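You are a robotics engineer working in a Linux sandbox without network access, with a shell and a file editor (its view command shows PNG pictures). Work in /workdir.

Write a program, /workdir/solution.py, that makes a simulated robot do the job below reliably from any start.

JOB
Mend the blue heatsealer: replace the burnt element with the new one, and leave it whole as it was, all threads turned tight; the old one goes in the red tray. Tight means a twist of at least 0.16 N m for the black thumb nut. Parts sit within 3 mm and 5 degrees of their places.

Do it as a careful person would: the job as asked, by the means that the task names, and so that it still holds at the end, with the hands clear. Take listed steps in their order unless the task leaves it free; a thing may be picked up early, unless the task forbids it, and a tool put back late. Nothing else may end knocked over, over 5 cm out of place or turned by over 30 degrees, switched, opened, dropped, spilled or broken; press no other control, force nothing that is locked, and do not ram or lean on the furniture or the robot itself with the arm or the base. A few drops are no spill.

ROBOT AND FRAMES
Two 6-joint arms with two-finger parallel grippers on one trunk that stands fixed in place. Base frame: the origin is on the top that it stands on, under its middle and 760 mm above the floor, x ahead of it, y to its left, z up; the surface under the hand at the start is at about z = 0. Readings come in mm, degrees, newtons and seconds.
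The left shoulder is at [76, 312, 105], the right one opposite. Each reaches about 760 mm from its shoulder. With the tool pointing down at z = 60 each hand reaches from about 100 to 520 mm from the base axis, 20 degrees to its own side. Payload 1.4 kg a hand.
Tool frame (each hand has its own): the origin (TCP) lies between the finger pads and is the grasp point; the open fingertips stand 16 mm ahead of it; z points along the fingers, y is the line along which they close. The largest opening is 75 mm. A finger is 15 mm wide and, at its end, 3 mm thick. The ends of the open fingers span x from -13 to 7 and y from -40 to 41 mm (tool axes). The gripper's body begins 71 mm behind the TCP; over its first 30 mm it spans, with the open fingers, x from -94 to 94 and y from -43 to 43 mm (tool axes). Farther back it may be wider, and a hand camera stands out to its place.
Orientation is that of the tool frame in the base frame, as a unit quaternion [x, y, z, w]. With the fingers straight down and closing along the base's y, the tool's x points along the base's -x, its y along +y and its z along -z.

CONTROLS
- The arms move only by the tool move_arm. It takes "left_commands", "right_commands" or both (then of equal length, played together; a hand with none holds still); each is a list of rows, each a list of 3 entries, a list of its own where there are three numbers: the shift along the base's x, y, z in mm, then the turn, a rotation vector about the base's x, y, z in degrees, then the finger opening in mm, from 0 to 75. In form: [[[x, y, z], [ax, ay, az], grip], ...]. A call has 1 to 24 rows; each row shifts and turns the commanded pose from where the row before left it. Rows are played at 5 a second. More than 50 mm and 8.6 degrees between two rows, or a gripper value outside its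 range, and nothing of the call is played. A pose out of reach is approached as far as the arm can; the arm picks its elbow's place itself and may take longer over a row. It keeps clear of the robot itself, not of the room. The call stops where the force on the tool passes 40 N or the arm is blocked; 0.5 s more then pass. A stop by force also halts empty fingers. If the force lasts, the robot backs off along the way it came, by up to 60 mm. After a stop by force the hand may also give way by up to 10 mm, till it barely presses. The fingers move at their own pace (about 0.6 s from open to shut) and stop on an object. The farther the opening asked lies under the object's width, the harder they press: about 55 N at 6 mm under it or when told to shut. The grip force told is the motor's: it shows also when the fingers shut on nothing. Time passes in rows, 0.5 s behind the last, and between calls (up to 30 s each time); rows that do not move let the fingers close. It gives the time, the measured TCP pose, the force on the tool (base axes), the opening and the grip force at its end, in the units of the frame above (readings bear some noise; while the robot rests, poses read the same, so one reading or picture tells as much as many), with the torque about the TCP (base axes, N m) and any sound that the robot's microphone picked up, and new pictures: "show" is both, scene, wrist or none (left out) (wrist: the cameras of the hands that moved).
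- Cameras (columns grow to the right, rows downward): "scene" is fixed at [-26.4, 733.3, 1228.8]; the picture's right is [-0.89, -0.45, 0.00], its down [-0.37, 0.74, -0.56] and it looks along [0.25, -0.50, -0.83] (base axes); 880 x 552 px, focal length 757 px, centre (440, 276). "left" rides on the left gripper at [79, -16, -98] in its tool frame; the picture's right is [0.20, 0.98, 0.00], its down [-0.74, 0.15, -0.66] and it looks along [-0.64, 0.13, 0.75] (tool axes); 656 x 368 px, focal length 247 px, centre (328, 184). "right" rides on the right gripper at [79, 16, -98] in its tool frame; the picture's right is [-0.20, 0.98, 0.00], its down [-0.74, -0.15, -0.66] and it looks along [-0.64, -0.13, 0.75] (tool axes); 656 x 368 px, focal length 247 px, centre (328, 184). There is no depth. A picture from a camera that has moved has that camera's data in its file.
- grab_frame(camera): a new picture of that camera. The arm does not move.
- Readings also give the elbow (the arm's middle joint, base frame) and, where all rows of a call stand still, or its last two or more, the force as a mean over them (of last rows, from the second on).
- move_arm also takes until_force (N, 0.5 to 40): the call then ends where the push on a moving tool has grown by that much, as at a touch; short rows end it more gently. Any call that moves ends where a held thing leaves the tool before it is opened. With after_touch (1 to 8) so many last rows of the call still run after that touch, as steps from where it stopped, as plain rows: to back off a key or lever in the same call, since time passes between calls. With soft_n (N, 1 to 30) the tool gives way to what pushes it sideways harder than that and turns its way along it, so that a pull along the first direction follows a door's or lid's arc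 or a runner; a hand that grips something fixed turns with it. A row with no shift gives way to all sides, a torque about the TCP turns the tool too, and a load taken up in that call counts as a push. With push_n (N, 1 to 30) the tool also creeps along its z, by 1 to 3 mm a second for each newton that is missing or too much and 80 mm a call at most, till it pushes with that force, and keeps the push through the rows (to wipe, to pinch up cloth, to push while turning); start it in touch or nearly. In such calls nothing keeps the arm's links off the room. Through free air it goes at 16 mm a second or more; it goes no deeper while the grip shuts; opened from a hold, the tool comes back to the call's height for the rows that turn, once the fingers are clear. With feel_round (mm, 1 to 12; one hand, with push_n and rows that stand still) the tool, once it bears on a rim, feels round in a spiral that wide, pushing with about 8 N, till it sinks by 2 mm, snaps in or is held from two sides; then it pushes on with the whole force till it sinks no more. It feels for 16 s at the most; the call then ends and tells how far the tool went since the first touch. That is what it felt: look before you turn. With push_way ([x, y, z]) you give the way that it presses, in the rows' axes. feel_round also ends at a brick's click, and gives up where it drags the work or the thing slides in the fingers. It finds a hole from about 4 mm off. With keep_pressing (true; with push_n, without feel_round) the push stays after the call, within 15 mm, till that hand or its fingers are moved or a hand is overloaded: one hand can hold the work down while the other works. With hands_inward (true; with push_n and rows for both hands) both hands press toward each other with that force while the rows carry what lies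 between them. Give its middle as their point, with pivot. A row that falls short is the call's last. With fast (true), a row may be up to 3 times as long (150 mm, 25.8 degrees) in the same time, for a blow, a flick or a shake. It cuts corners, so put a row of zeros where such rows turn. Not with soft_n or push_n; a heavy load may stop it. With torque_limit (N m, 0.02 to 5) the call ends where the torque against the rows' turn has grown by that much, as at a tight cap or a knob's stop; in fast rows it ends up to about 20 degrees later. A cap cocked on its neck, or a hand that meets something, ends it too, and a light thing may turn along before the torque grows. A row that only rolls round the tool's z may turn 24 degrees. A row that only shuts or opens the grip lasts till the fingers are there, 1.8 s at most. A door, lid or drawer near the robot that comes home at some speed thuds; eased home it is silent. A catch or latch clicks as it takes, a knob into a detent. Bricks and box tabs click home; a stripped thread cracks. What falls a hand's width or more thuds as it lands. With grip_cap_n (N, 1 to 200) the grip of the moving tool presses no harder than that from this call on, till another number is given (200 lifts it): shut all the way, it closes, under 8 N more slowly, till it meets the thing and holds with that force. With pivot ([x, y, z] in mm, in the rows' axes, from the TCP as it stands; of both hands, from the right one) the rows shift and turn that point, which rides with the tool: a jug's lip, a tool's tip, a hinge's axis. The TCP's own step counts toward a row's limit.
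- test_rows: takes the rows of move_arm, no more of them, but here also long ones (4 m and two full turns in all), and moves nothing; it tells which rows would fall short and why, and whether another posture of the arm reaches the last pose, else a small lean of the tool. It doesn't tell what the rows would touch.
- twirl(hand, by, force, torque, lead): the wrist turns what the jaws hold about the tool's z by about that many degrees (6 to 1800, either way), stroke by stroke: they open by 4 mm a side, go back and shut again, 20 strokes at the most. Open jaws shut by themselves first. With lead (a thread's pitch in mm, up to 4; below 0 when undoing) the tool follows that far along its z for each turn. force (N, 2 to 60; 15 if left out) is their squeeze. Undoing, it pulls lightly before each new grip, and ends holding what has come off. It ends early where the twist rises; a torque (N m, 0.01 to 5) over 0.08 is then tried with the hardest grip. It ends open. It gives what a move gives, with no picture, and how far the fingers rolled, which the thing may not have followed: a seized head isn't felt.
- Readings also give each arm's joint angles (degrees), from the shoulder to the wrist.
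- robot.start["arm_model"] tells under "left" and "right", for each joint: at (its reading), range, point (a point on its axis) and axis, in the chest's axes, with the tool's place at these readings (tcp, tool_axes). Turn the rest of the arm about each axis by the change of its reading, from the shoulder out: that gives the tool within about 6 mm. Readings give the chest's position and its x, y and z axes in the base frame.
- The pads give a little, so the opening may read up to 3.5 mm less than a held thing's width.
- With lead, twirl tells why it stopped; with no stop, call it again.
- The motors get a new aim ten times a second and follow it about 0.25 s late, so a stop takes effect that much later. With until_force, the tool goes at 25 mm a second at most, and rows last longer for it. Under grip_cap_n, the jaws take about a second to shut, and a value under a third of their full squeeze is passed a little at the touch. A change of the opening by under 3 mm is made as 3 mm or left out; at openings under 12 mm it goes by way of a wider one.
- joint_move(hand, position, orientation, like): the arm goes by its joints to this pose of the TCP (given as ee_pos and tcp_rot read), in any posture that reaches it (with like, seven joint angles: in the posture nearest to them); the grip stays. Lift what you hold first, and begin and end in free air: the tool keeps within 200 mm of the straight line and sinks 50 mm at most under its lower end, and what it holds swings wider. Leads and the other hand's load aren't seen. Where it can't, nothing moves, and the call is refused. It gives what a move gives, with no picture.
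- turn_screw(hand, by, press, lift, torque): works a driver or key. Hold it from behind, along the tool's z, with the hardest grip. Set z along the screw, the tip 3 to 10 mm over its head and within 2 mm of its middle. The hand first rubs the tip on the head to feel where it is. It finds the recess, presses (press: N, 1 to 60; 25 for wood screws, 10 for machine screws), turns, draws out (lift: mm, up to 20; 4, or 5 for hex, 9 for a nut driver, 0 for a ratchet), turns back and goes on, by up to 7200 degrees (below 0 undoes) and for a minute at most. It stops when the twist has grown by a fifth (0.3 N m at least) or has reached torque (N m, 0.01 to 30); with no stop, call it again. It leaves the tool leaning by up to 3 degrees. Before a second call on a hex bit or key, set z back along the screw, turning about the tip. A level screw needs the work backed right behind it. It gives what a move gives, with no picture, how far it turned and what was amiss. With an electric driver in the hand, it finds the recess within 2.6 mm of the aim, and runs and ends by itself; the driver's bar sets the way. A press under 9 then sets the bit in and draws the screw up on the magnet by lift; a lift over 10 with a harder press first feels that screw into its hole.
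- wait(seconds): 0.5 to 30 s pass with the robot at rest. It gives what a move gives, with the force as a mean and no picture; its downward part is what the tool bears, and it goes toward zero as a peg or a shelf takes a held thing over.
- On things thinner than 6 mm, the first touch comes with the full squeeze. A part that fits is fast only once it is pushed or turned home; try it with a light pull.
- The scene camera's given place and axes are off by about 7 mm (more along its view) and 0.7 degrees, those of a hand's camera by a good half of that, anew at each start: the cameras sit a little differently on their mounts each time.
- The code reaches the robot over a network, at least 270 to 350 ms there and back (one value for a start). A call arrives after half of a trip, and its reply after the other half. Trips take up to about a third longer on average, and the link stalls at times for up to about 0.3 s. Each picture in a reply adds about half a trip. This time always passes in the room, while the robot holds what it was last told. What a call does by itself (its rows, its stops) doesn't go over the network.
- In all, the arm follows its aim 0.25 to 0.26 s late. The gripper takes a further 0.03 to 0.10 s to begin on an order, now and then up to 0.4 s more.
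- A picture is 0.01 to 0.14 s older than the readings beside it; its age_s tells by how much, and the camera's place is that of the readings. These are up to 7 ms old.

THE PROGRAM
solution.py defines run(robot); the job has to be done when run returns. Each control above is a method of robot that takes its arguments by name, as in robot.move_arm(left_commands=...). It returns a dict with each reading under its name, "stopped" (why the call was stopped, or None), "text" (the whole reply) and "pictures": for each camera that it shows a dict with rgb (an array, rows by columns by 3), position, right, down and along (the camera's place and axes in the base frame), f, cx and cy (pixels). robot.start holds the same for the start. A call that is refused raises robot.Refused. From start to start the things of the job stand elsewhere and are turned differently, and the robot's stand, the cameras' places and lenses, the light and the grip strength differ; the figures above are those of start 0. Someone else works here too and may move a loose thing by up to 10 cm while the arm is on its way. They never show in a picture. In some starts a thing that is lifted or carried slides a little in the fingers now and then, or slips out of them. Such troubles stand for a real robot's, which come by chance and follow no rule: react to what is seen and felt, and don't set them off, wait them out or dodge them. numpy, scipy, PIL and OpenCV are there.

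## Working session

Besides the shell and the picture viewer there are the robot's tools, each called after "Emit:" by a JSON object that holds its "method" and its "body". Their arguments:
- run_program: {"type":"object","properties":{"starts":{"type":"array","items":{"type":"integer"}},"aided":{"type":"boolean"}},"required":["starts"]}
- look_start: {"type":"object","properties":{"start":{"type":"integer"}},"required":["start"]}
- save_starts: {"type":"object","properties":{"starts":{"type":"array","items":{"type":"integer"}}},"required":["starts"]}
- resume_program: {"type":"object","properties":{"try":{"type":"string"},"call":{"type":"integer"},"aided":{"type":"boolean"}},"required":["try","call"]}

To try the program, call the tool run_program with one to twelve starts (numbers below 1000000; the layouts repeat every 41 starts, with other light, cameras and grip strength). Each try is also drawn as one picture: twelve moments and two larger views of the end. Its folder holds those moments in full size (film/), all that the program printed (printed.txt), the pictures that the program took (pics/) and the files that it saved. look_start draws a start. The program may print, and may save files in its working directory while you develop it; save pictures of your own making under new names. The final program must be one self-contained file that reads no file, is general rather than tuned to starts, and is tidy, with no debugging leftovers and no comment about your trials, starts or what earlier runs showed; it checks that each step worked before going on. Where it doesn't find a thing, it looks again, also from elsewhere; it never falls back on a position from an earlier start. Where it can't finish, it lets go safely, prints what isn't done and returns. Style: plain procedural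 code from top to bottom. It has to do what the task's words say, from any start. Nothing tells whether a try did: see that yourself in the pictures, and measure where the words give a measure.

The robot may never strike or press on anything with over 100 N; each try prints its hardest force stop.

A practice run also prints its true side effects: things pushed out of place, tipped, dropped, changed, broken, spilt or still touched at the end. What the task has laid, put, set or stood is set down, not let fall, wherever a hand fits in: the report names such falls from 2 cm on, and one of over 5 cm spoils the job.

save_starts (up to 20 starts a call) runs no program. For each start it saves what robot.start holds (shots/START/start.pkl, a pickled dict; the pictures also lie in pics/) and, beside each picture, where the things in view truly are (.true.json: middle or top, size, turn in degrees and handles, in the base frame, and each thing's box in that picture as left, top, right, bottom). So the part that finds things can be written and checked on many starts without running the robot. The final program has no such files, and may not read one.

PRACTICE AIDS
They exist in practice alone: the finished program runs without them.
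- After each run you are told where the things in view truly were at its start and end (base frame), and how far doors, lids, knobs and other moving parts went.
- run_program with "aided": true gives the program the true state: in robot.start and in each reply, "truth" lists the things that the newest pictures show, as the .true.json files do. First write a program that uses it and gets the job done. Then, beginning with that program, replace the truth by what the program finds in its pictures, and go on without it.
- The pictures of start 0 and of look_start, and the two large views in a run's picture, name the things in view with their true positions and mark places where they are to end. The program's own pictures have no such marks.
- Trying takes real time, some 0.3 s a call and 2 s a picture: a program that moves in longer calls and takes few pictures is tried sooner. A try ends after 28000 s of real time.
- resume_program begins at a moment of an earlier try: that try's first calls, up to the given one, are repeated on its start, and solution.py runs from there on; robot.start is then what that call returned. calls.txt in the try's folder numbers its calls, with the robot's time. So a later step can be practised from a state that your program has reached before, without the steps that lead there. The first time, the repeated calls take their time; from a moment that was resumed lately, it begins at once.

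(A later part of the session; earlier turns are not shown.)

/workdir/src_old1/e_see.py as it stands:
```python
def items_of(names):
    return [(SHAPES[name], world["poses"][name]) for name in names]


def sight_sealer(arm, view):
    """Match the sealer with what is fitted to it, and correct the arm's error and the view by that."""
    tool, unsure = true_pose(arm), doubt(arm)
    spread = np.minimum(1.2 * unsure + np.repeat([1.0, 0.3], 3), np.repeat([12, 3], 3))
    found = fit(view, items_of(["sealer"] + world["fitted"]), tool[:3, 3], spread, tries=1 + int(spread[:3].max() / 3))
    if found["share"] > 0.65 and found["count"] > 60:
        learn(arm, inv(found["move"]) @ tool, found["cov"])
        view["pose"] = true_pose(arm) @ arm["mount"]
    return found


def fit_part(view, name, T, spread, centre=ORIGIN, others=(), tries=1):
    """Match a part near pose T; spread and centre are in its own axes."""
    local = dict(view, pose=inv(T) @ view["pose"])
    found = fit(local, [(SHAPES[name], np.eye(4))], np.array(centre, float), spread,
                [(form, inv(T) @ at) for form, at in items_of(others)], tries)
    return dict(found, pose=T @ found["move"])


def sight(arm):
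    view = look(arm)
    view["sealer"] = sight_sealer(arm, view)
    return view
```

```bash
cd /workdir && cat src/d_arm.py src/e_plan.py
```

```text
# ---------------------------------------------------------------- arms
# A hand's joints are kept as its readings give them. The true tool pose is the read one plus an
# error that is learnt from the pictures as a Gaussian process over the joints.

JOINTS = [0, 1, 3, 4, 5, 6]
FRICTION_LAG = np.array([0.28, 0.72, 0.62, 0.35, 0.32, 0.42])
JOINT_PLAY, JOINT_ERROR, FOOT_ERROR = 0.15, 2.0, np.array([10, 10, 10, 1.2, 1.2, 1.2])
POSTURE = np.array([25.0, 25, 80, 70, 90, 0])
world = {}


def chain(arm, q):
    """The read tool pose at joints q, its rates by the joints, and a point on each joint's axis."""
    T, axes, points = pose(arm["chest"]), [], []
    for axis, point, turn in zip(arm["axes"], arm["points"], q - arm["zero"]):
        axes.append(T[:3, :3] @ axis)
        points.append(apply(T, point))
        T = T @ twist(np.r_[ORIGIN, axis * turn], point)
    T, axes, points = T @ arm["tool"], np.array(axes), np.array(points)
    return T, np.c_[np.radians(np.cross(axes, T[:3, 3] - points)), axes].T, points


def solve(arm, T, q):
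    """Joints for a read pose, regardless of their limits; None where the arm is too short."""
    for _ in range(30):
        at, rates, _ = chain(arm, q)
        miss = gap(T, at)
        if np.abs(miss).max() < 0.005:
            return q
        step = np.linalg.solve(rates.T @ rates + 1e-4 * np.eye(6), rates.T @ miss)
        q = q + step * min(1.0, 25 / np.abs(step).max())
    return None


def error_terms(arm, q, play):
    T, rates, _ = chain(arm, q)
    lever = np.radians(np.cross(np.eye(3), T[:3, 3] - arm["foot"])).T
    foot = np.block([[np.eye(3), lever], [np.zeros((3, 3)), np.eye(3)]]) * FOOT_ERROR
    tool = np.kron(np.diag([0.7, 0.3]), T[:3, :3])
    basis = np.c_[JOINT_ERROR * rates, foot, tool, 0.015 * rates * (q - POSTURE), 0.1 * rates * play]
    return {"q": q, "pose": T, "rates": rates, "basis": basis, "travel": arm["travel"] + np.abs(q - arm["q"])}


def error_kernel(a, b):
    joint = (0.12 ** 2 * np.exp(-((a["q"] - b["q"]) ** 2).sum() / 1800)
             + 0.08 ** 2 * np.exp(-np.abs(a["travel"] - b["travel"])))
    return a["basis"] @ b["basis"].T + (a["rates"] * joint) @ b["rates"].T


def arm_error(arm, q):
    terms = error_terms(arm, q, np.clip(arm["play"] + (q - arm["q"]) / JOINT_PLAY, -1, 1))
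    return sum((error_kernel(terms, seen) @ seen["weight"] for seen in arm["seen"]), np.zeros(6)), terms


def true_pose(arm, q=None):
    error, terms = arm_error(arm, arm["q"] if q is None else q)
    return twist(error, terms["pose"][:3, 3]) @ terms["pose"]


def learn(arm, T, cov):
    """Take in that the tool truly is at pose T now."""
    new = error_terms(arm, arm["q"], arm["play"])
    new.update(error=gap(T, new["pose"]), noise=cov + np.diag([0.1] * 3 + [0.05] * 3) ** 2)
    seen = arm["seen"] = arm["seen"][:8] + arm["seen"][8:][-40:] + [new]
    K = np.block([[error_kernel(a, b) + (a["noise"] if a is b else 0) for b in seen] for a in seen])
    arm["inverse"] = np.linalg.inv(K)
    for one, weight in zip(seen, (arm["inverse"] @ np.concatenate([s["error"] for s in seen])).reshape(-1, 6)):
        one["weight"] = weight


def doubt(arm):
    """Standard deviations of the tool's true pose."""
    terms = error_terms(arm, arm["q"], arm["play"])
    known = np.hstack([np.zeros((6, 0))] + [error_kernel(terms, seen) for seen in arm["seen"]])
    return np.sqrt(np.diag(error_kernel(terms, terms) - known @ arm["inverse"] @ known.T))


def bearing(arm, point):
    return np.degrees(np.arctan2(point[1] - arm["foot"][1], point[0] - arm["foot"][0]))


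def joints_for(arm, T, margin=1.5, rounds=3):
    """Joint readings at which the tool truly is at pose T; None if that is out of reach."""
    way = bearing(arm, T[:3, 3])
    q = solve(arm, T, np.r_[way, POSTURE[1:5], wrap(way + 180 - yaw_of(T))])
    for _ in range(rounds):
        if q is None:
            return None
        error = arm_error(arm, q)[0]
        q = solve(arm, pose(T[:3, 3] - error[:3], rot(-error[3:]) @ T[:3, :3]), q)
    if q is None or (q < arm["range"][:, 0] + margin).any() or (q > arm["range"][:, 1] - margin).any():
        return None
    return q


def take_readings(reply):
    for arm in world["arms"].values():
        hand = arm["hand"]
        T = pose(reply[hand + "_ee_pos"], Rotation.from_quat(reply[hand + "_tcp_rot"]).as_matrix())
        q = solve(arm, T, np.array(reply[hand + "_joint angles"])[JOINTS])
        step = q - arm.get("q", q)
        arm.update(q=q, opening=reply[hand + "_opening"], force=np.array(reply[hand + "_contact_force"]),
                   torque=np.array(reply[hand + "_torque"]), squeeze=reply[hand + "_grip_force"],
                   play=np.clip(arm["play"] + step / JOINT_PLAY, -1, 1), travel=arm["travel"] + np.abs(step))


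def set_up(robot):
    world.clear()
    world.update(robot=robot, arms={}, poses={}, near={}, fallen=set(), jammed=set(), refuted=[], fixtures=[], turns={},
                 busy=None, fitted=["burnt element", "cover", "frame", "end nut", "hinge nut"])
    for hand in ("left", "right"):
        model, chest = robot.start["arm_model"][hand], np.array(robot.start["chest position"])
        axes, points = unit(np.array(model["axis"])[JOINTS]), np.array(model["point"])[JOINTS]
        tool = pose(model["tcp"], Rotation.from_matrix(np.array(model["tool_axes"]).T).as_matrix())
        world["arms"][hand] = {
            "hand": hand, "chest": chest, "axes": axes, "points": points, "tool": tool, "foot": chest + points[0],
            "zero": np.array(model["at"])[JOINTS], "range": np.array(model["range"])[JOINTS], "seen": [],
            "play": np.zeros(6), "travel": np.zeros(6), "sag": np.zeros(6), "mount": mount_pose(hand, np.zeros(6)),
            "inverse": np.zeros((0, 0)), "grip": 75.0, "held": None, "hold": None}
    take_readings(robot.start)
    for arm in world["arms"].values():
        aim_here(arm)


def aim_here(arm):
    arm.update(command=arm["q"], aim=chain(arm, arm["q"])[0])


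def send(arm, commands, grip=None, **options):
    """Play one row for each set of joint commands."""
    commands = np.clip(commands, arm["range"][:, 0] + 0.6, arm["range"][:, 1] - 0.6)
    grip = float(arm["grip"] if grip is None else grip)
    for first in range(0, len(commands), 24):
        rows, aim = [], arm["aim"]
        for command in commands[first:first + 24]:
            step = gap(chain(arm, command)[0], aim).round(1)
            aim = twist(step, aim[:3, 3]) @ aim
            rows.append([step[:3].tolist(), step[3:].tolist(), grip])
        reply = world["robot"].move_arm(**{arm["hand"] + "_commands": rows}, **options)
        take_readings(reply)
        arm.update(command=command, aim=aim, grip=grip)
        short = "out of reach" in reply["text"]
        if reply["stopped"] or short:
            aim_here(arm)
        check_hold(arm, reply["stopped"] or "")
        if short and np.abs(command - arm["q"]).max() > 6:
            raise Trouble("the %s hand fell short" % arm["hand"])
        if reply["stopped"]:
            break
    return reply


def check_hold(arm, stop):
    name = arm["held"]
    if name:
        note(name, true_pose(arm) @ arm["hold"])
        if "left the tool" in stop or arm["opening"] < GRIPS[name][0] - 5:
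            arm["held"] = None
            world["fallen"].add(name)
            forget(name)
            raise Trouble("the %s slipped out of the fingers" % name)


def lead(arm, stops, last, pace, turn):
    """Commands from last through the joint stops, leading by what friction holds each joint back."""
    commands, lag = [], last - stops[0]
    for start, stop in zip(stops, stops[1:]):
        way = stop - start
        lag = np.where(np.abs(way) > 0.1, arm["sag"] + np.sign(way) * FRICTION_LAG * np.minimum(0.5 + np.abs(way), 0.9), lag)
        move = chain(arm, (start + stop) / 2)[1] @ (stop + lag - last)
        count = int(1 + max(np.linalg.norm(move[:3]) / pace, np.linalg.norm(move[3:]) / turn))
        commands += list(np.linspace(last, stop + lag, count + 1)[1:])
        last = commands[-1]
    return commands


def drive(arm, stops, pace=35.0, free=True, **options):
    """Go through the joint stops. A move through free air also shows how far the joints sag."""
    stops = [arm["q"], *stops]
    reply = send(arm, lead(arm, stops, arm["command"], pace, min(7.0, pace / 3)), **options)
    if reply["stopped"]:
        raise Trouble("the %s arm was stopped on its way" % arm["hand"])
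    if free:
        moved = np.abs(stops[-1] - stops[-2]) > 1
        arm["sag"] = np.clip(arm["sag"] + 0.25 * moved * np.clip(stops[-1] - arm["q"], -1, 1), -1.5, 1.5)
    return reply


def hand_pose(place, heading, pitch=0.0):
    """Fingers down, the camera looking toward heading; pitch leans the fingers toward heading."""
    return pose(place, rot(EZ * heading) @ rot(-EY * pitch) @ np.diag([-1.0, 1, -1]))


def reach(arm, T, margin=1.5):
    q = joints_for(arm, T, margin)
    if q is None:
        raise Trouble("the %s hand cannot reach where it has to" % arm["hand"])
    return q


def go(arm, *poses, **options):
    return drive(arm, [reach(arm, T) for T in poses], **options)


def rise(arm, height):
    """Lift the hand, which leans a little if the wrist comes to its stop."""
    drive(arm, [reach(arm, raised(true_pose(arm), height), -20)], pace=12, free=False)


def settle(arm, T, within=0.5, height=1.0, points=ORIGIN[None], rounds=25):
    """Creep to pose T until the given points of the tool are within so many mm of their places."""
    for _ in range(rounds):
        miss = apply(true_pose(arm), points) - apply(T, points)
        if np.linalg.norm(miss[:, :2], axis=1).max() < within and np.abs(miss[:, 2]).max() < height:
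            return True
        way, lag = reach(arm, T) - arm["q"], arm["command"] - arm["q"] - arm["sag"]
        slack = (np.abs(way) > 0.06) & (lag * np.sign(way) < 0.6 * FRICTION_LAG)
        lag = np.where(slack, 0.6 * FRICTION_LAG * np.sign(way), np.clip(lag, -2 * FRICTION_LAG, 2 * FRICTION_LAG))
        send(arm, [arm["q"] + arm["sag"] + lag + 0.7 * np.clip(way, -2, 2)])
    return False


def set_grip(arm, opening):
    return send(arm, [arm["command"]], opening)


def snapshot(arm):
    return send(arm, [arm["command"]], show="wrist")["pictures"][arm["hand"]]


def look(arm):
    view = make_view(snapshot(arm), true_pose(arm) @ arm["mount"])
    view["mask"] = finger_mask(arm["hand"], view, arm["mount"], arm["opening"])
    return view


# ---------------------------------------------------------------- keeping clear

RAISED_ARM = pose((169.6, 0, 72), rot(-EY * 58))
SEALER_BULK = [(np.eye(4), solid) for solid in (
    box(164, 40, 0, DECK, 31.5), box(20, 31, 0, 102, 174), box(11, 6, 19, 42, -78, 46), box(2, 2, 0, 72, PIN_X),
    box(2, 2, 0, 72, -PIN_X), box(3, 3, 0, 78, STUD_X), box(3, 3, 0, 78, -STUD_X))]
SEALER_BULK += [(RAISED_ARM, solid) for solid in (
    box(151, 19, -12, 12, 151), box(93, 6, 0, 23, 179), box(45, 26, -31, -12, 272))]
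LEAFLET = pose((0, -85, 0), rot(EX * 30)), box(280, 100, 0, 320, 20, -100)
ROBOT_BULK = [box(120, 55, 0, 1500, -65)] + [solid for s in (-1, 1) for solid in (
    box(48, 48, 0, 150, 70, s * 300), box(38, 100, 0, 6, 60, s * 300))]
FINGER_BALLS = 20


def room_at(points, skip=()):
    """The distance from each point to the nearest known thing, but for those named in skip."""
    poses = world["poses"]
    bulk = [(np.eye(4), solid) for solid in ROBOT_BULK] + [(T, solid) for name, T, solid in world["fixtures"] if name not in skip]
    for name in all_but(*skip):
        form = SHAPES[name]
        if name == "sealer":
            bulk += [(poses[name] @ T, solid) for T, solid in SEALER_BULK + [LEAFLET] * ("leaflet" not in skip)]
        else:
            bulk += [(poses[name], solid) for solid in (form["solids"] if name == "tray" else [("box", form["low"], form["high"])])]
    room = points[..., 2] + 1000 * ("table" in skip)
    rows = points.reshape(-1, 3).T.astype(np.float32)
    for T, (_, low, high) in bulk:
        T = inv(T @ pose((low + high) / 2)).astype(np.float32)
        beyond = np.abs(T[:3, :3] @ rows + T[:3, 3:]) - np.float32((high - low) / 2)[:, None]
        distance = np.sqrt((np.maximum(beyond, 0) ** 2).sum(0)) + np.minimum(beyond.max(0), 0)
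        room = np.minimum(room, distance.reshape(room.shape))
    return room


def hand_balls(hand, opening):
    """Balls (x, y, z, radius) in the tool frame that cover the gripper and its camera."""
    half = opening / 2
    balls = [(x, s * (half + y), z, r) for s in (-1, 1) for x, y, z, r in
             ((0, 2, 9, 7), (-1, 2, -9, 9), (-16, 1, -12, 9), (-2, 5, -28, 11), (-25, 3, -29, 12), (-2, 11, -45, 12),
              (-36, 7, -46, 16), (-5, 12, -62, 16), (-42, 12, -64, 17), (-78, 12, -66, 16))]
    balls += [(x, y, -85, 17) for x in (-80, -44, -8) for y in (-29, 0, 29)]
    balls += [(-44, 0, z, 31) for z in (-115, -145, -175)] + [(25, 8, -100, 10), (55, 13, -103, 10), (86, 17, -106, 19)]
    return np.array(balls, float) * (1, 1 if hand == "right" else -1, 1, 1)


def arm_balls(arm, Q, opening):
    """Centres and radii of balls that cover the arm from its fingers back, for each row of joints in Q."""
    weights = sum((seen["basis"][:, :12].T @ seen["weight"] for seen in arm["seen"]), np.zeros(12))
    T, links = twist(weights[6:] * FOOT_ERROR, arm["foot"]) @ pose(arm["chest"]), []
    for axis, point, turns in zip(arm["axes"], arm["points"], (Q + JOINT_ERROR * weights[:6] - arm["zero"]).T):
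        step = np.tile(np.eye(4), (len(Q), 1, 1))
        step[:, :3, :3] = Rotation.from_rotvec(np.outer(turns, axis), degrees=True).as_matrix()
        step[:, :3, 3] = point - step[:, :3, :3] @ point
        T = T @ step
        links.append(T)
    _, shoulder, elbow, wrist, motor, roll = arm["points"]
    bend = elbow + 60 * rot(-76 * arm["axes"][2]) @ unit(wrist - elbow)
    outward = arm["axes"][4] * np.sign((motor - roll) @ arm["axes"][4])
    hand = hand_balls(arm["hand"], opening)
    covers = ((5, apply(arm["tool"], hand[:, :3]), hand[:, 3]),
              (3, [motor, motor + 35 * outward], [34, 34]),
              (2, np.linspace(bend, wrist, 8), [42] + [33] * 6 + [42]),
              (1, np.linspace(shoulder, elbow, 4)[2:], [36, 50]))
    centres = [np.einsum("mij,nj->mni", links[link][:, :3], np.c_[points, np.ones(len(points))]) for link, points, _ in covers]
    return np.concatenate(centres, 1).astype(np.float32), np.concatenate([radii for _, _, radii in covers])


def clearances(arm, Q, opening=None, skip=()):
    """For each row of joints, the room between each ball of the arm and the nearest obstacle."""
    centres, radii = arm_balls(arm, Q, opening or arm["opening"])
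    other = world["arms"]["left" if arm["hand"] == "right" else "right"]
    far, sizes = arm_balls(other, other["q"][None], other["opening"])
    room = (cdist(centres.reshape(-1, 3), far[0]) - sizes).min(1).reshape(len(Q), -1)
    return np.minimum(room, room_at(centres, [arm["held"], *skip])) - radii


def usable(arm, tools, opening, skip=(), least=(-2, 6)):
    """Whether the hand can take these poses, with the least room at its fingers and elsewhere."""
    stops = []
    for T in tools:
        stops.append(joints_for(arm, T, 3))
        if stops[-1] is None:
            return False
    room = clearances(arm, np.array(stops), opening, skip)
    return room[:, :FINGER_BALLS].min() > least[0] and room[:, FINGER_BALLS:].min() > least[1]


def path_costs(arm, knots, count):
    """Cost and least room of paths through joint knots: short and roomy is cheap."""
    share = (np.arange(count)[:, None] + 0.5) / count
    ways = np.diff(knots, axis=1)
    room = clearances(arm, (knots[:, :-1, None] + ways[:, :, None] * share).reshape(-1, 6))
    room = room.reshape(*ways.shape[:2], count, -1)
    lengths = np.linalg.norm(ways * (6, 6, 5, 3, 3, 2), axis=2)
    crowding = np.exp(-np.maximum(room, -30) / 7).sum(3).mean(2)
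    return (lengths * (1 + 15 * crowding) + 0.002 * lengths ** 2).sum(1), room.min((1, 2, 3))


def plan(arm, goal):
    """Joint stops that lead to the goal with room to spare."""
    straight = np.linspace(arm["q"], goal, 5)
    ends = clearances(arm, straight[[0, -1]]).min()
    if path_costs(arm, straight[None], 16)[1][0] >= min(ends - 1, 30):
        return [goal]
    rng, found = np.random.default_rng(0), []
    for attempt in range(6):
        best = straight[None]
        for scatter in np.geomspace(18 + 4 * attempt, 1.5, 12):
            knots = best[rng.integers(len(best), size=100)]
            shifts = rng.normal(size=(100, 3, 6)) * 0.6 + rng.normal(size=(100, 1, 6)) * 0.8
            knots[:, 1:-1] += scatter * shifts * (1, 1, 1, 1, 0.5, 2) * (rng.random((100, 1, 6)) < 0.6)
            knots[:, 1:-1] = np.clip(knots[:, 1:-1], arm["range"][:, 0] + 3, arm["range"][:, 1] - 3)
            knots[:, 1:-1, 4] = np.clip(knots[:, 1:-1, 4], 50, 130)
            knots = np.r_[best, knots]
            best = knots[np.argsort(path_costs(arm, knots, 7)[0])[:6]]
        cost, room = path_costs(arm, best[:1], 40)
        if room[0] >= min(ends - 2, 12):
            found.append((cost[0], best[0]))
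            if len(found) == 2 or room[0] >= min(ends - 1, 25):
                break
    if not found:
        raise Trouble("the %s arm finds no free way" % arm["hand"])
    return list(min(found, key=lambda one: one[0])[1][1:])


def travel(arm, T, **options):
    drive(arm, plan(arm, reach(arm, T)), **options)


def low_way(arm, start, goal, detour):
    """Cost and poses of a way for the held part that runs as low as the things under it allow."""
    name, grip = arm["held"], inv(arm["hold"])
    ways = [bearing(arm, (T @ grip)[:3, 3]) for T in (start, goal)]
    turn = wrap(yaw_of(goal) - ways[1]) - wrap(yaw_of(start) - ways[0]) + ways[1] - ways[0]
    length = np.linalg.norm((goal - start)[:2, 3]) + np.linalg.norm(detour) + abs(turn) * 1.5
    share = np.linspace(0, 1, int(length / 11) + 3)
    lean = rotvec(level(start)[:3, :3].T @ start[:3, :3])
    track = np.array([flat(*(start + s * (goal - start))[:2, 3] + np.sin(np.pi * s) * detour, 0, yaw_of(start) + s * turn)
                      @ pose(ORIGIN, rot(lean * (1 - s))) for s in share])
    hand = hand_balls(arm["hand"], arm["opening"])
    points, radii = np.r_[SHAPES[name]["skin"], apply(grip, hand[:, :3])], np.r_[0 * SHAPES[name]["skin"][:, 0], hand[:, 3]]
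    heights = np.arange(0, 141, 4.0)
    spots = points @ track[:, :3, :3].transpose(0, 2, 1) + track[:, None, :3, 3]
    room = (room_at(spots[:, None] + heights[:, None, None] * EZ, [name]) - radii).min(2)
    room[0, heights < start[2, 3]] = room[-1, heights < goal[2, 3]] = -99
    rise = np.pad((room >= np.minimum(11, room.max(1) - 0.5)[:, None]).argmax(1), 1, "edge")
    rise = np.max([rise[:-2], rise[1:-1], rise[2:]], 0)
    tight = np.maximum(11 - room[np.arange(len(rise)), rise], 0)
    cost = length + 0.15 * heights[rise].sum() + 10 * (tight ** 2).sum() + 5000 * (tight.max() > 8)
    return cost, [raised(T, height) for T, height in zip(track, heights[rise])]


def carry(arm, goal):
    """Carry the held part to a little above the goal."""
    start, grip = true_pose(arm) @ arm["hold"], inv(arm["hold"])
    detours = [np.zeros(2)] + [size * rot(EZ * angle)[:2, 0] for size in (45, 100) for angle in range(0, 360, 60)]
    for cost, way in sorted((low_way(arm, start, goal, detour) for detour in detours), key=lambda one: one[0]):
        stops = [joints_for(arm, T @ grip) for T in way]
        stops = [q for q in stops[:2] if q is not None] + stops[2:]
        if cost < 5000 and all(q is not None for q in stops) and clearances(arm, np.array(stops)).min() > 2:
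            return drive(arm, stops, pace=16)
    raise Trouble("there is no free way for the %s" % arm["held"])
```

```bash
cd /workdir && cat src/e_see.py src/f_handle.py
```

```text
# ---------------------------------------------------------------- seeing the things
# world["poses"] holds the things whose poses are known, world["near"] where each was last, and
# world["fitted"] the parts that sit on the sealer.

def note(name, T):
    world["poses"][name] = world["near"][name] = T


def forget(name):
    world["poses"].pop(name, None)
    if name in world["fitted"]:
        world["fitted"].remove(name)


def items(names):
    return [(SHAPES[name], world["poses"][name]) for name in names]


def all_but(*names):
    return [name for name in world["poses"] if name not in names]


def seat_of(name):
    return world["poses"]["sealer"] @ SEATS[name]


def place_sealer(T):
    """Note the sealer, standing level, with what is fitted to it."""
    T = flat(*T[:2, 3], 0, yaw_of(T))
    move = T @ inv(world["poses"].get("sealer", np.eye(4)))
    for name in world["fitted"]:
        note(name, move @ world["poses"].get(name, SEATS[name]))
    note("sealer", T)


def search_sealer(view, near, reach):
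    """The sealer's pose as this view has it, or None."""
    parts = [(SHAPES[name], SEATS.get(name, np.eye(4))) for name in ["sealer"] + world["fitted"]]
    edges = np.concatenate([np.c_[apply(T, form["edges"][:, :3]), form["edges"][:, 3:]] for form, T in parts])
    whole, hits = dict(SHAPES["sealer"], edges=edges, covers=parts), []
    guesses = scatter(view, near, reach, [0], (0, 180))
    for T in search(view, whole, guesses, np.array([1.5, 1, 0.5, 0.2, 0.15, 0.5])):
        found = fit(view, [(form, T @ at) for form, at in parts], T[:3, 3], [8, 8, 8, 2.5, 2.5, 2.5], tries=2)
        if found["share"] > 0.68 and found["count"] > 200:
            hits.append((found["score"], found["move"] @ T))
    return max(hits, key=lambda hit: hit[0])[1] if hits else None


def match_sealer(view, tool, spread):
    shown = ["sealer"] + world["fitted"]
    return fit(view, items(shown), tool[:3, 3], spread, items(all_but(*shown)), 1 + int(spread[:3].max() / 3))


def sight_sealer(arm, view):
    """Correct the arm's error, and the view, by the sealer. Tells whether it was seen."""
    tool, sealer = true_pose(arm), world["poses"]["sealer"]
    spread = np.minimum(1.2 * doubt(arm) + np.repeat([1.0, 0.3], 3), np.repeat([12, 3], 3))
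    found = match_sealer(view, tool, spread)
    least = 50 if arm["seen"] else 200
    if found["share"] < 0.68 and in_picture(view, apply(sealer, grid((-100, 0, 100), [0], [DECK]))).sum() > 1:
        seen = search_sealer(view, sealer[:3, 3], 130)
        if seen is None:
            return False
        if len(arm["seen"]) > 3 and np.linalg.norm(gap(seen, sealer)[:2]) > 8:
            place_sealer(seen)
        else:
            tool = sealer @ inv(seen) @ tool
        found = match_sealer(dict(view, pose=tool @ arm["mount"]), tool, np.minimum(spread, np.repeat([3, 1], 3)))
    if found["share"] < 0.68 or found["count"] < least:
        return False
    learn(arm, inv(found["move"]) @ tool, found["cov"])
    view["pose"] = true_pose(arm) @ arm["mount"]
    return True


def sight_held(arm, view):
    """Measure how the held part lies in the fingers. A swivel too small to be sure of is left out."""
    name, tool = arm["held"], true_pose(arm)
    T, pads, others = tool @ arm["hold"], apply(inv(arm["hold"]), 12 * EZ), items(all_but(name))
    found = fit_part(view, name, T, [8, 0.6, 5, 0.8, 8, 0.4], others, pads, 3)
    if abs(found["twist"][4]) < (5 if name in NUTS else 2 if "element" in name else 0.7):
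        found = fit_part(view, name, T, [6, 0.6, 4, 0.8, 0.05, 0.4], others, pads, 3)
    if found["share"] > 0.6:
        arm["hold"] = inv(tool) @ found["pose"]
    note(name, tool @ arm["hold"])


def sight(arm):
    view = look(arm)
    view["sealer"] = sight_sealer(arm, view)
    if arm["held"]:
        sight_held(arm, view)
    return view


def convincing(view, name, found, least):
    return (found["share"] > least and found["count"] > (20 if name in NUTS else 60)
            and tint_scores(view, SHAPES[name], found["pose"][None])[0] > 0.15)


def check_part(view, name, wide=1.0):
    """Measure a part near where it should be. Tells whether it is there."""
    spread = np.array([3, 3, 1.5, 1.5, 1.5, 1] if name in NUTS else [3, 3, 1.5, 1.5, 1, 1.5]) * wide
    found = fit_part(view, name, world["poses"][name], spread, items(all_but(name)), tries=2)
    there = convincing(view, name, found, 0.62 if name in NUTS else 0.72)
    if there:
        note(name, found["pose"])
    return there


def toppled(name, guesses):
    """The level guesses, put on a side, aslant or on top of something at random."""
    rng, count = np.random.default_rng(0), len(guesses)
    half = (SHAPES[name]["high"] - SHAPES[name]["low"]) / 2
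    roll = rng.choice([0, 0, 90, 180] if name in NUTS else [0, 0, 90] if half[1] < 10 else [0], count)
    pitch = rng.uniform(0, 35, count) * (rng.random(count) < 0.5) * rng.random(count)
    x, y, _ = apply(inv(world["poses"]["sealer"]), guesses[:, :3, 3]).T
    ground = DECK * ((np.abs(y) < 42) & (np.abs(x - 25) < 160)) + rng.uniform(0, 20, count) * (rng.random(count) < 0.6)
    lie = np.tile(np.eye(4), (count, 1, 1))
    lie[:, :3, :3] = Rotation.from_euler("xy", np.c_[roll, pitch], degrees=True).as_matrix()
    lie[:, 2, 3] = ground + np.abs(lie[:, 2, :3]) @ half - guesses[:, 2, 3]
    return guesses @ lie @ pose(-EZ * half[2])


def plausible(name, T):
    """Whether the part could rest there: on something, not in it, and not where it was sought in vain."""
    place = T[:3, 3]
    twins = [world["poses"][other][:3, 3] for other in all_but(name) if other.split()[-1] == name.split()[-1]]
    tried = [spot for sought, spot in world["refuted"] if sought == name and np.linalg.norm(spot - place) < 15]
    room = room_at(apply(T, SHAPES[name]["skin"]), [name, "leaflet"]).min()
    middle = room_at(apply(T, EZ[None] * SHAPES[name]["high"][2] / 2), [name, "leaflet"] + list(SEATS))[0]
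    resting = -9 < room < 9 or name == "new element" and abs(room - REST_TOP) < 5
    return (resting and middle > -4 and len(tried) < 2 and all(np.linalg.norm((twin - place)[:2]) > 15 for twin in twins)
            and min(np.linalg.norm(place - arm["foot"]) for arm in world["arms"].values()) < 640)


def search_tray(view, guesses):
    """Lay the tray's outline over the red in the view. Tells whether the two agree."""
    red, rng = tint_maps(view)["red"], np.random.default_rng(0)

    def covered(T, swell=1.0):
        corners = project(view, apply(T, TRAY_HULL * swell)).round().astype(np.int32)
        values = red[cv2.fillConvexPoly(np.zeros(red.shape, np.uint8), cv2.convexHull(corners), 1) > 0]
        return np.array([values.sum(), np.count_nonzero(values)])

    best = list(guesses[np.argsort(-tint_scores(view, SHAPES["tray"], guesses))[:100]])
    for size in np.geomspace(30, 0.5, 12):
        best = sorted(best, key=lambda T: -covered(T)[0])[:8]
        best += [T @ flat(*rng.normal(size=4) * size * (1, 0.3, 0, 0.25)) for T in best for _ in range(10)]
    inside = covered(best[0])
    around = covered(best[0], (1.2, 1.5, 1)) - inside
    there = inside[0] > max(0.5 * inside[1], 2000) and around[0] < -0.7 * around[1]
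    if there:
        note("tray", best[0])
    return there


def search_part(view, name, radius, centre=None):
    """Search the view for a thing around the centre, or where it was last. Tells whether it was found."""
    heights = [0, REST_TOP] if name == "new element" else [0, TRAY_FLOOR] if name == "burnt element" else [0]
    guesses = scatter(view, world["near"][name][:3, 3] if centre is None else centre, radius, heights)
    if name == "tray":
        return len(guesses) > 200 and search_tray(view, guesses)
    ways = [(guesses, [1.5, 1, 0.1, 0.05, 0.03, 0.6], [5, 4, 0.7, 0.5, 0.3, 3], 0.05)]
    if name in world["fallen"]:
        pitch = 2 if name in NUTS else 0.5
        ways.append((toppled(name, guesses), [1.5, 1, 0.7, 1.5, pitch, 0.6], [5, 4, 5, 6, 2 + 2 * pitch, 3], 0))
    hits = []
    for guesses, slack, spread, bonus in ways:
        for T in search(view, SHAPES[name], guesses, np.array(slack)):
            found = fit_part(view, name, T, spread, items(all_but(name)), tries=2)
            if convincing(view, name, found, 0.72) and plausible(name, found["pose"]):
                hits.append((found["score"] + bonus + 0.1 * np.log(found["count"]), found["pose"]))
    if hits:
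        note(name, max(hits, key=lambda hit: hit[0])[1])
    return bool(hits)


def refute(name):
    world["refuted"].append((name, world["poses"][name][:3, 3]))
    forget(name)


def keep_track(view):
    """Follow the loose things in view that someone has moved."""
    for name in all_but("sealer", *world["fitted"], *[arm["held"] for arm in world["arms"].values()]):
        T = world["poses"][name]
        close = np.linalg.norm((T - view["pose"])[:3, 3]) < 400
        if close and in_picture(view, apply(T, SHAPES[name]["skin"])).mean() > 0.6:
            if name == "tray" or fit_part(view, name, T, [3, 3, 2, 1, 1, 1.5], items(all_but(name)))["share"] < 0.45:
                search_part(view, name, 130)


# ---------------------------------------------------------------- finding, taking and setting down

HOVER, GAPE, PINCH, PAD_HEIGHT = 35.0, 16.0, 12.0, 5.0
PARKING = {"frame": (95, 168), "cover": (40, 100), "burnt element": (-170, 95), "new element": (-170, 95),
           "end nut": (-190, 10), "hinge nut": (185, 95)}


def go_to_see(arm, point, turn=0):
    """Bring the camera to where it sees the point from afar. Tells whether it could."""
    for swerve, pitch, far in product((0, 20, -20), (20, 32, 8, -5), (280, 230, 340)):
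        T = hand_pose(ORIGIN, bearing(arm, point) + turn + swerve, pitch)
        T[:3, 3] = point - apply(T @ arm["mount"], far * unit(np.array([0, -0.38, 1])))
        if usable(arm, [T], 75, least=(40, 35)):
            travel(arm, T, grip=arm["grip"] if arm["held"] else 75)
            return True
    return False


def look_again(arm, name, turn):
    """Whether a view from another side bears out a find."""
    place = world["poses"][name][:3, 3]
    for other in sorted((turn - 40, turn + 40), key=abs):
        if go_to_see(arm, place, other) and search_part(sight(arm), name, 50, place):
            return True
    refute(name)
    return False


def find(arm, name):
    """Look for a thing where it was last, from several sides, and then all over the table."""
    near = world["near"][name][:3, 3] * (1, 1, 0)
    spots = sorted(grid((220, 340, 460), range(-420, 421, 120), [0]), key=lambda spot: np.linalg.norm(spot - near))
    for count, (point, turn) in enumerate([(near, turn) for turn in (0, 50, -50)] + [(spot, 0) for spot in spots]):
        if count > 2 and name in SEATS:
            world["fallen"].add(name)
        if go_to_see(arm, point, turn) and search_part(sight(arm), name, 200, point) and look_again(arm, name, turn):
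            return
    raise Trouble("the %s is nowhere to be seen" % name)


def resting_pose(name):
    T = world["poses"][name]
    return level(T) if tilt_of(T) < (12 if name in NUTS else 2.5) else T


def grip_choices(arm, name):
    """Pairs of a turn that leaves the part looking the same and the tool's pose on it, the best first."""
    width, height, along = GRIPS[name]
    T = world["poses"][name]
    ahead = bearing(arm, T[:3, 3]) - yaw_of(T)
    if name in NUTS:
        return [(flat(0, 0, 0, ahead + turn), hand_pose(EZ * height, 0, pitch))
                for pitch in (10, 22, -5) for turn in sorted(range(-100, 101, 20), key=abs)]
    roll = np.degrees(8 / (width + GAPE))
    leans = [np.eye(4)] + [twist(np.array([0, 0, 3.3, s * roll, 0, 0]), PAD_HEIGHT * EZ) for s in (-1, 1)]
    return [(flat(0, 0, 0, turn), lean @ hand_pose((x, 0, height), 0, pitch))
            for places in ((along, -25), (0, -60, 30)) for lean in leans for x in places for pitch in (20, 10, 30, 0)
            for turn in sorted((0, 180), key=lambda turn: abs(wrap(turn - ahead)))]


def squared(grip):
    """The grip once the shutting fingers have rolled the part square to themselves."""
    return twist(np.r_[ORIGIN, -np.degrees(np.arcsin(grip[2, 1])) * EX], PAD_HEIGHT * EZ) @ grip


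def can_grip(arm, name, tool):
    skip = [name] + ["rest"] * (name == "new element") + ["frame"] * bool(name in NUTS and tool[2, 3] > DECK)
    return usable(arm, [tool, raised(tool, HOVER)], GRIPS[name][0] + GAPE, skip)


def choose_grip(arm, name, goal):
    """The tool's pose on the part; if it can be, one that also serves at the goal."""
    T = resting_pose(name)
    if tilt_of(T) > 50:
        raise Trouble("the %s has toppled over" % name)
    for goals in ([] if goal is None else [[goal]]) + [[]]:
        for turn, grip in grip_choices(arm, name):
            if can_grip(arm, name, T @ turn @ grip) and all(can_grip(arm, name, at @ squared(grip)) for at in goals):
                note(name, world["poses"][name] @ turn)
                return grip
    raise Trouble("the %s hand cannot get at the %s" % (arm["hand"], name))


def confirm(view, name):
    """Measure the part in a close view; where it is gone, search the view for it."""
    if check_part(view, name) or check_part(view, name, 3):
        return True
    refute(name)
    search_part(view, name, 130)
    return False


def approach(arm, name, goal=None):
    """Bring the open hand over the part and measure it. Gives the tool's pose on the part."""
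    for _ in range(6):
        if name not in world["poses"]:
            find(arm, name)
        grip = choose_grip(arm, name, goal)
        before = resting_pose(name)
        travel(arm, raised(before @ grip, HOVER), grip=GRIPS[name][0] + GAPE)
        if confirm(sight(arm), name) and np.abs(gap(resting_pose(name), before)).max() < 5:
            world["refuted"].clear()
            return grip
    raise Trouble("the %s cannot be made out" % name)


def take(arm, name, grip):
    """Take the part that the hand hovers over, and lift it a little."""
    width = GRIPS[name][0]
    go(arm, raised(resting_pose(name) @ grip, 13))
    if not confirm(sight(arm), name):
        raise Trouble("the %s is not where it was" % name)
    tool = resting_pose(name) @ grip
    go(arm, raised(tool, 1), pace=5)
    settle(arm, tool, 0.8, 0.9, apply(inv(grip), [[-60, 0, 0], [60, 0, 0]] if name not in NUTS else [ORIGIN]), 10)
    set_grip(arm, max(width - PINCH, 0))
    if not width - 4 < arm["opening"] < width + 3:
        raise Trouble("the fingers missed the %s" % name)
    hold(arm, name, inv(squared(grip)))
    go(arm, raised(tool, 21 if seated(name) else 8), pace=4, free=False)
    sight(arm)


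def hold(arm, name, lie):
    if name in world["fitted"]:
        world["fitted"].remove(name)
    world["fallen"].discard(name)
    arm.update(held=name, hold=lie)


def release(arm):
    """Open the fingers, rise, and see that the part lies where it was let go."""
    name, arm["held"] = arm["held"], None
    set_grip(arm, GRIPS[name][0] + GAPE)
    rise(arm, HOVER)
    if not confirm(sight(arm), name):
        raise Trouble("the %s did not stay where it was put" % name)


def free_round(name, T):
    return room_at(apply(T, SHAPES[name]["skin"]), [name, "table"]).min()


def lowest_height(arm):
    """The height at which the held part lies level when it or the fingertips meet the ground."""
    return max(0.0, -apply(inv(arm["hold"]), [[-6, 0, 13], [5, 0, 15]])[:, 2].min())


def parking_place(arm):
    """A free place on the table for the held part, from which it can be taken again."""
    name, sealer = arm["held"], world["poses"]["sealer"]
    wish = np.array([*PARKING[name], lowest_height(arm)])
    for shift in sorted(grid(range(-300, 301, 15), range(-90, 151, 10), [0]), key=np.linalg.norm):
        T = sealer @ pose(wish + shift)
        turns = [bearing(arm, T[:3, 3]) - yaw_of(T) + turn for turn in (0, -30, 30, -60, 60)] if name in NUTS else [0]
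        if free_round(name, T) > 20:
            for goal in (T @ flat(0, 0, 0, turn) for turn in turns):
                if usable(arm, [raised(goal, up) @ inv(arm["hold"]) for up in (0, HOVER)], GRIPS[name][0] + GAPE, least=(-2, 11)):
                    return goal
    raise Trouble("there is no free place for the %s" % name)


def place_in_tray(arm):
    for x, turn in product((0, 12, -12), (0, 180)):
        goal = world["poses"]["tray"] @ flat(x, 0, TRAY_FLOOR + lowest_height(arm), turn)
        if usable(arm, [raised(goal, up) @ inv(arm["hold"]) for up in (0, HOVER)], 12 + GAPE, ["leaflet"]):
            return goal
    raise Trouble("the tray is out of reach")


def set_down(arm, choose_place):
    """Carry the held part to its place, see that the place is still there and free, and set it down."""
    goal = choose_place(arm)
    for _ in range(4):
        carry(arm, goal)
        view = sight(arm)
        if choose_place is place_in_tray and not search_part(view, "tray", 150):
            forget("tray")
            raise Trouble("the tray is not where it was")
        keep_track(view)
        last, goal = goal, choose_place(arm)
        if np.abs(gap(goal, last)).max() < 8:
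            go(arm, raised(goal, 4) @ inv(arm["hold"]), pace=6)
            go(arm, raised(goal, -3) @ inv(arm["hold"]), pace=3, free=False)
            return release(arm)
    raise Trouble("the place for the %s keeps changing" % arm["held"])


# ---------------------------------------------------------------- fitting a part
# A long part goes on with its near end first. For each part: how far its ends are from its middle,
# the height over its seat at which it meets its pins or studs, and the height at which it rests.

ENTRIES = {"new element": (PIN_X, 12.0, 0.0), "burnt element": (PIN_X, 12.0, 0.0), "cover": (84.0, 7.5, 0.0),
           "frame": (STUD_X, 15.5, 0.0), "end nut": (1.0, 12.5, 4.8), "hinge nut": (1.0, 12.5, 4.8)}
TRIALS = ((0, 0), (0, 0), (0, 0.9), (0, -0.9), (1, 0), (-1, 0), (0, 1.8), (0, -1.8))


def ends_off(name, T):
    """How far the near and the far end of a part at pose T are from their seats."""
    ends = np.outer((-1, 1), EX) * ENTRIES[name][0]
    local = apply(inv(seat_of(name)) @ T, ends)
    return local[np.argsort(local[:, 0])] - ends


def seated(name):
    """Whether the part is at its seat; a nut may be anywhere up its stud."""
    T = world["poses"][name]
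    off = np.abs(ends_off(name, T))
    if name in NUTS:
        return np.linalg.norm(off.mean(0)[:2]) < 3 and off[:, 2].mean() < 8 and tilt_of(T) < 12
    return off[:, :2].max() < 2.3 and off[:, 2].max() < 2 and tilt_of(T) < 4


def over_seat(name, seat, near, far):
    """The pose with the part's ends at these offsets from their seats."""
    near, far = np.array(near, float), np.array(far, float)
    slope = np.degrees((far - near) / (2 * ENTRIES[name][0])) * (name not in NUTS)
    return seat @ pose((near + far) / 2, rot((0, -slope[2], slope[1])))


def creep(arm, T, within, rounds):
    """Bring the held part to pose T, minding its ends."""
    ends = apply(arm["hold"], np.outer((-1, 1), EX) * ENTRIES[arm["held"]][0])
    return settle(arm, T @ inv(arm["hold"]), within, 0.9, ends, rounds)


def sink(arm, seat, start, end):
    """Lower the held part's ends from one pair of heights to another. Where one catches, lift it and try beside."""
    name, drift = arm["held"], np.zeros(3)
    entering = 0 if start[0] > end[0] else 1

    def off():
        return ends_off(name, true_pose(arm) @ arm["hold"])

    def target(heights):
        return over_seat(name, seat, aim * (entering == 0) + EZ * heights[0], aim + EZ * heights[1])

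    for count, shift in enumerate(TRIALS):
        aim = np.append(shift, 0) - drift
        if count:
            creep(arm, target(np.add(start, 0.5)), 0.5, 10)
        for heights in np.linspace(start, end, 2 + int(np.subtract(start, end).max() / 2.5))[1:]:
            creep(arm, target(heights), 0.9, 3)
        sight(arm)
        if (off()[:, 2] < np.add(end, (2.2, 5))).all():
            return True
        landed = off() - ends_off(name, target(end))
        drift = (drift + np.clip(landed[entering], -1.5, 1.5) * (1, 1, 0)) / 2
    return False


def ease_in(arm, seat):
    """Put the held part on its pins or studs and lower it until it rests."""
    name = arm["held"]
    _, entry, bottom = ENTRIES[name]
    lean = 0 if name in NUTS else 7
    stages = [(entry + 1.5, entry + 1.5 + lean), (entry - 5.5, entry - 5.5 + lean), (entry - 5.5, entry - 5.5), (bottom, bottom)]
    for _ in range(2):
        go(arm, over_seat(name, seat, EZ * (entry + 6), EZ * (entry + 6 + lean)) @ inv(arm["hold"]), pace=5, free=False)
        for within in (1.0, 0.45):
            sight(arm)
            creep(arm, over_seat(name, seat, EZ * stages[0][0], EZ * stages[0][1]), within, 14)
        if all(sink(arm, seat, start, end) for start, end in zip(stages, stages[1:]) if start != end):
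            return
    raise Trouble("the %s does not go on" % name)
```

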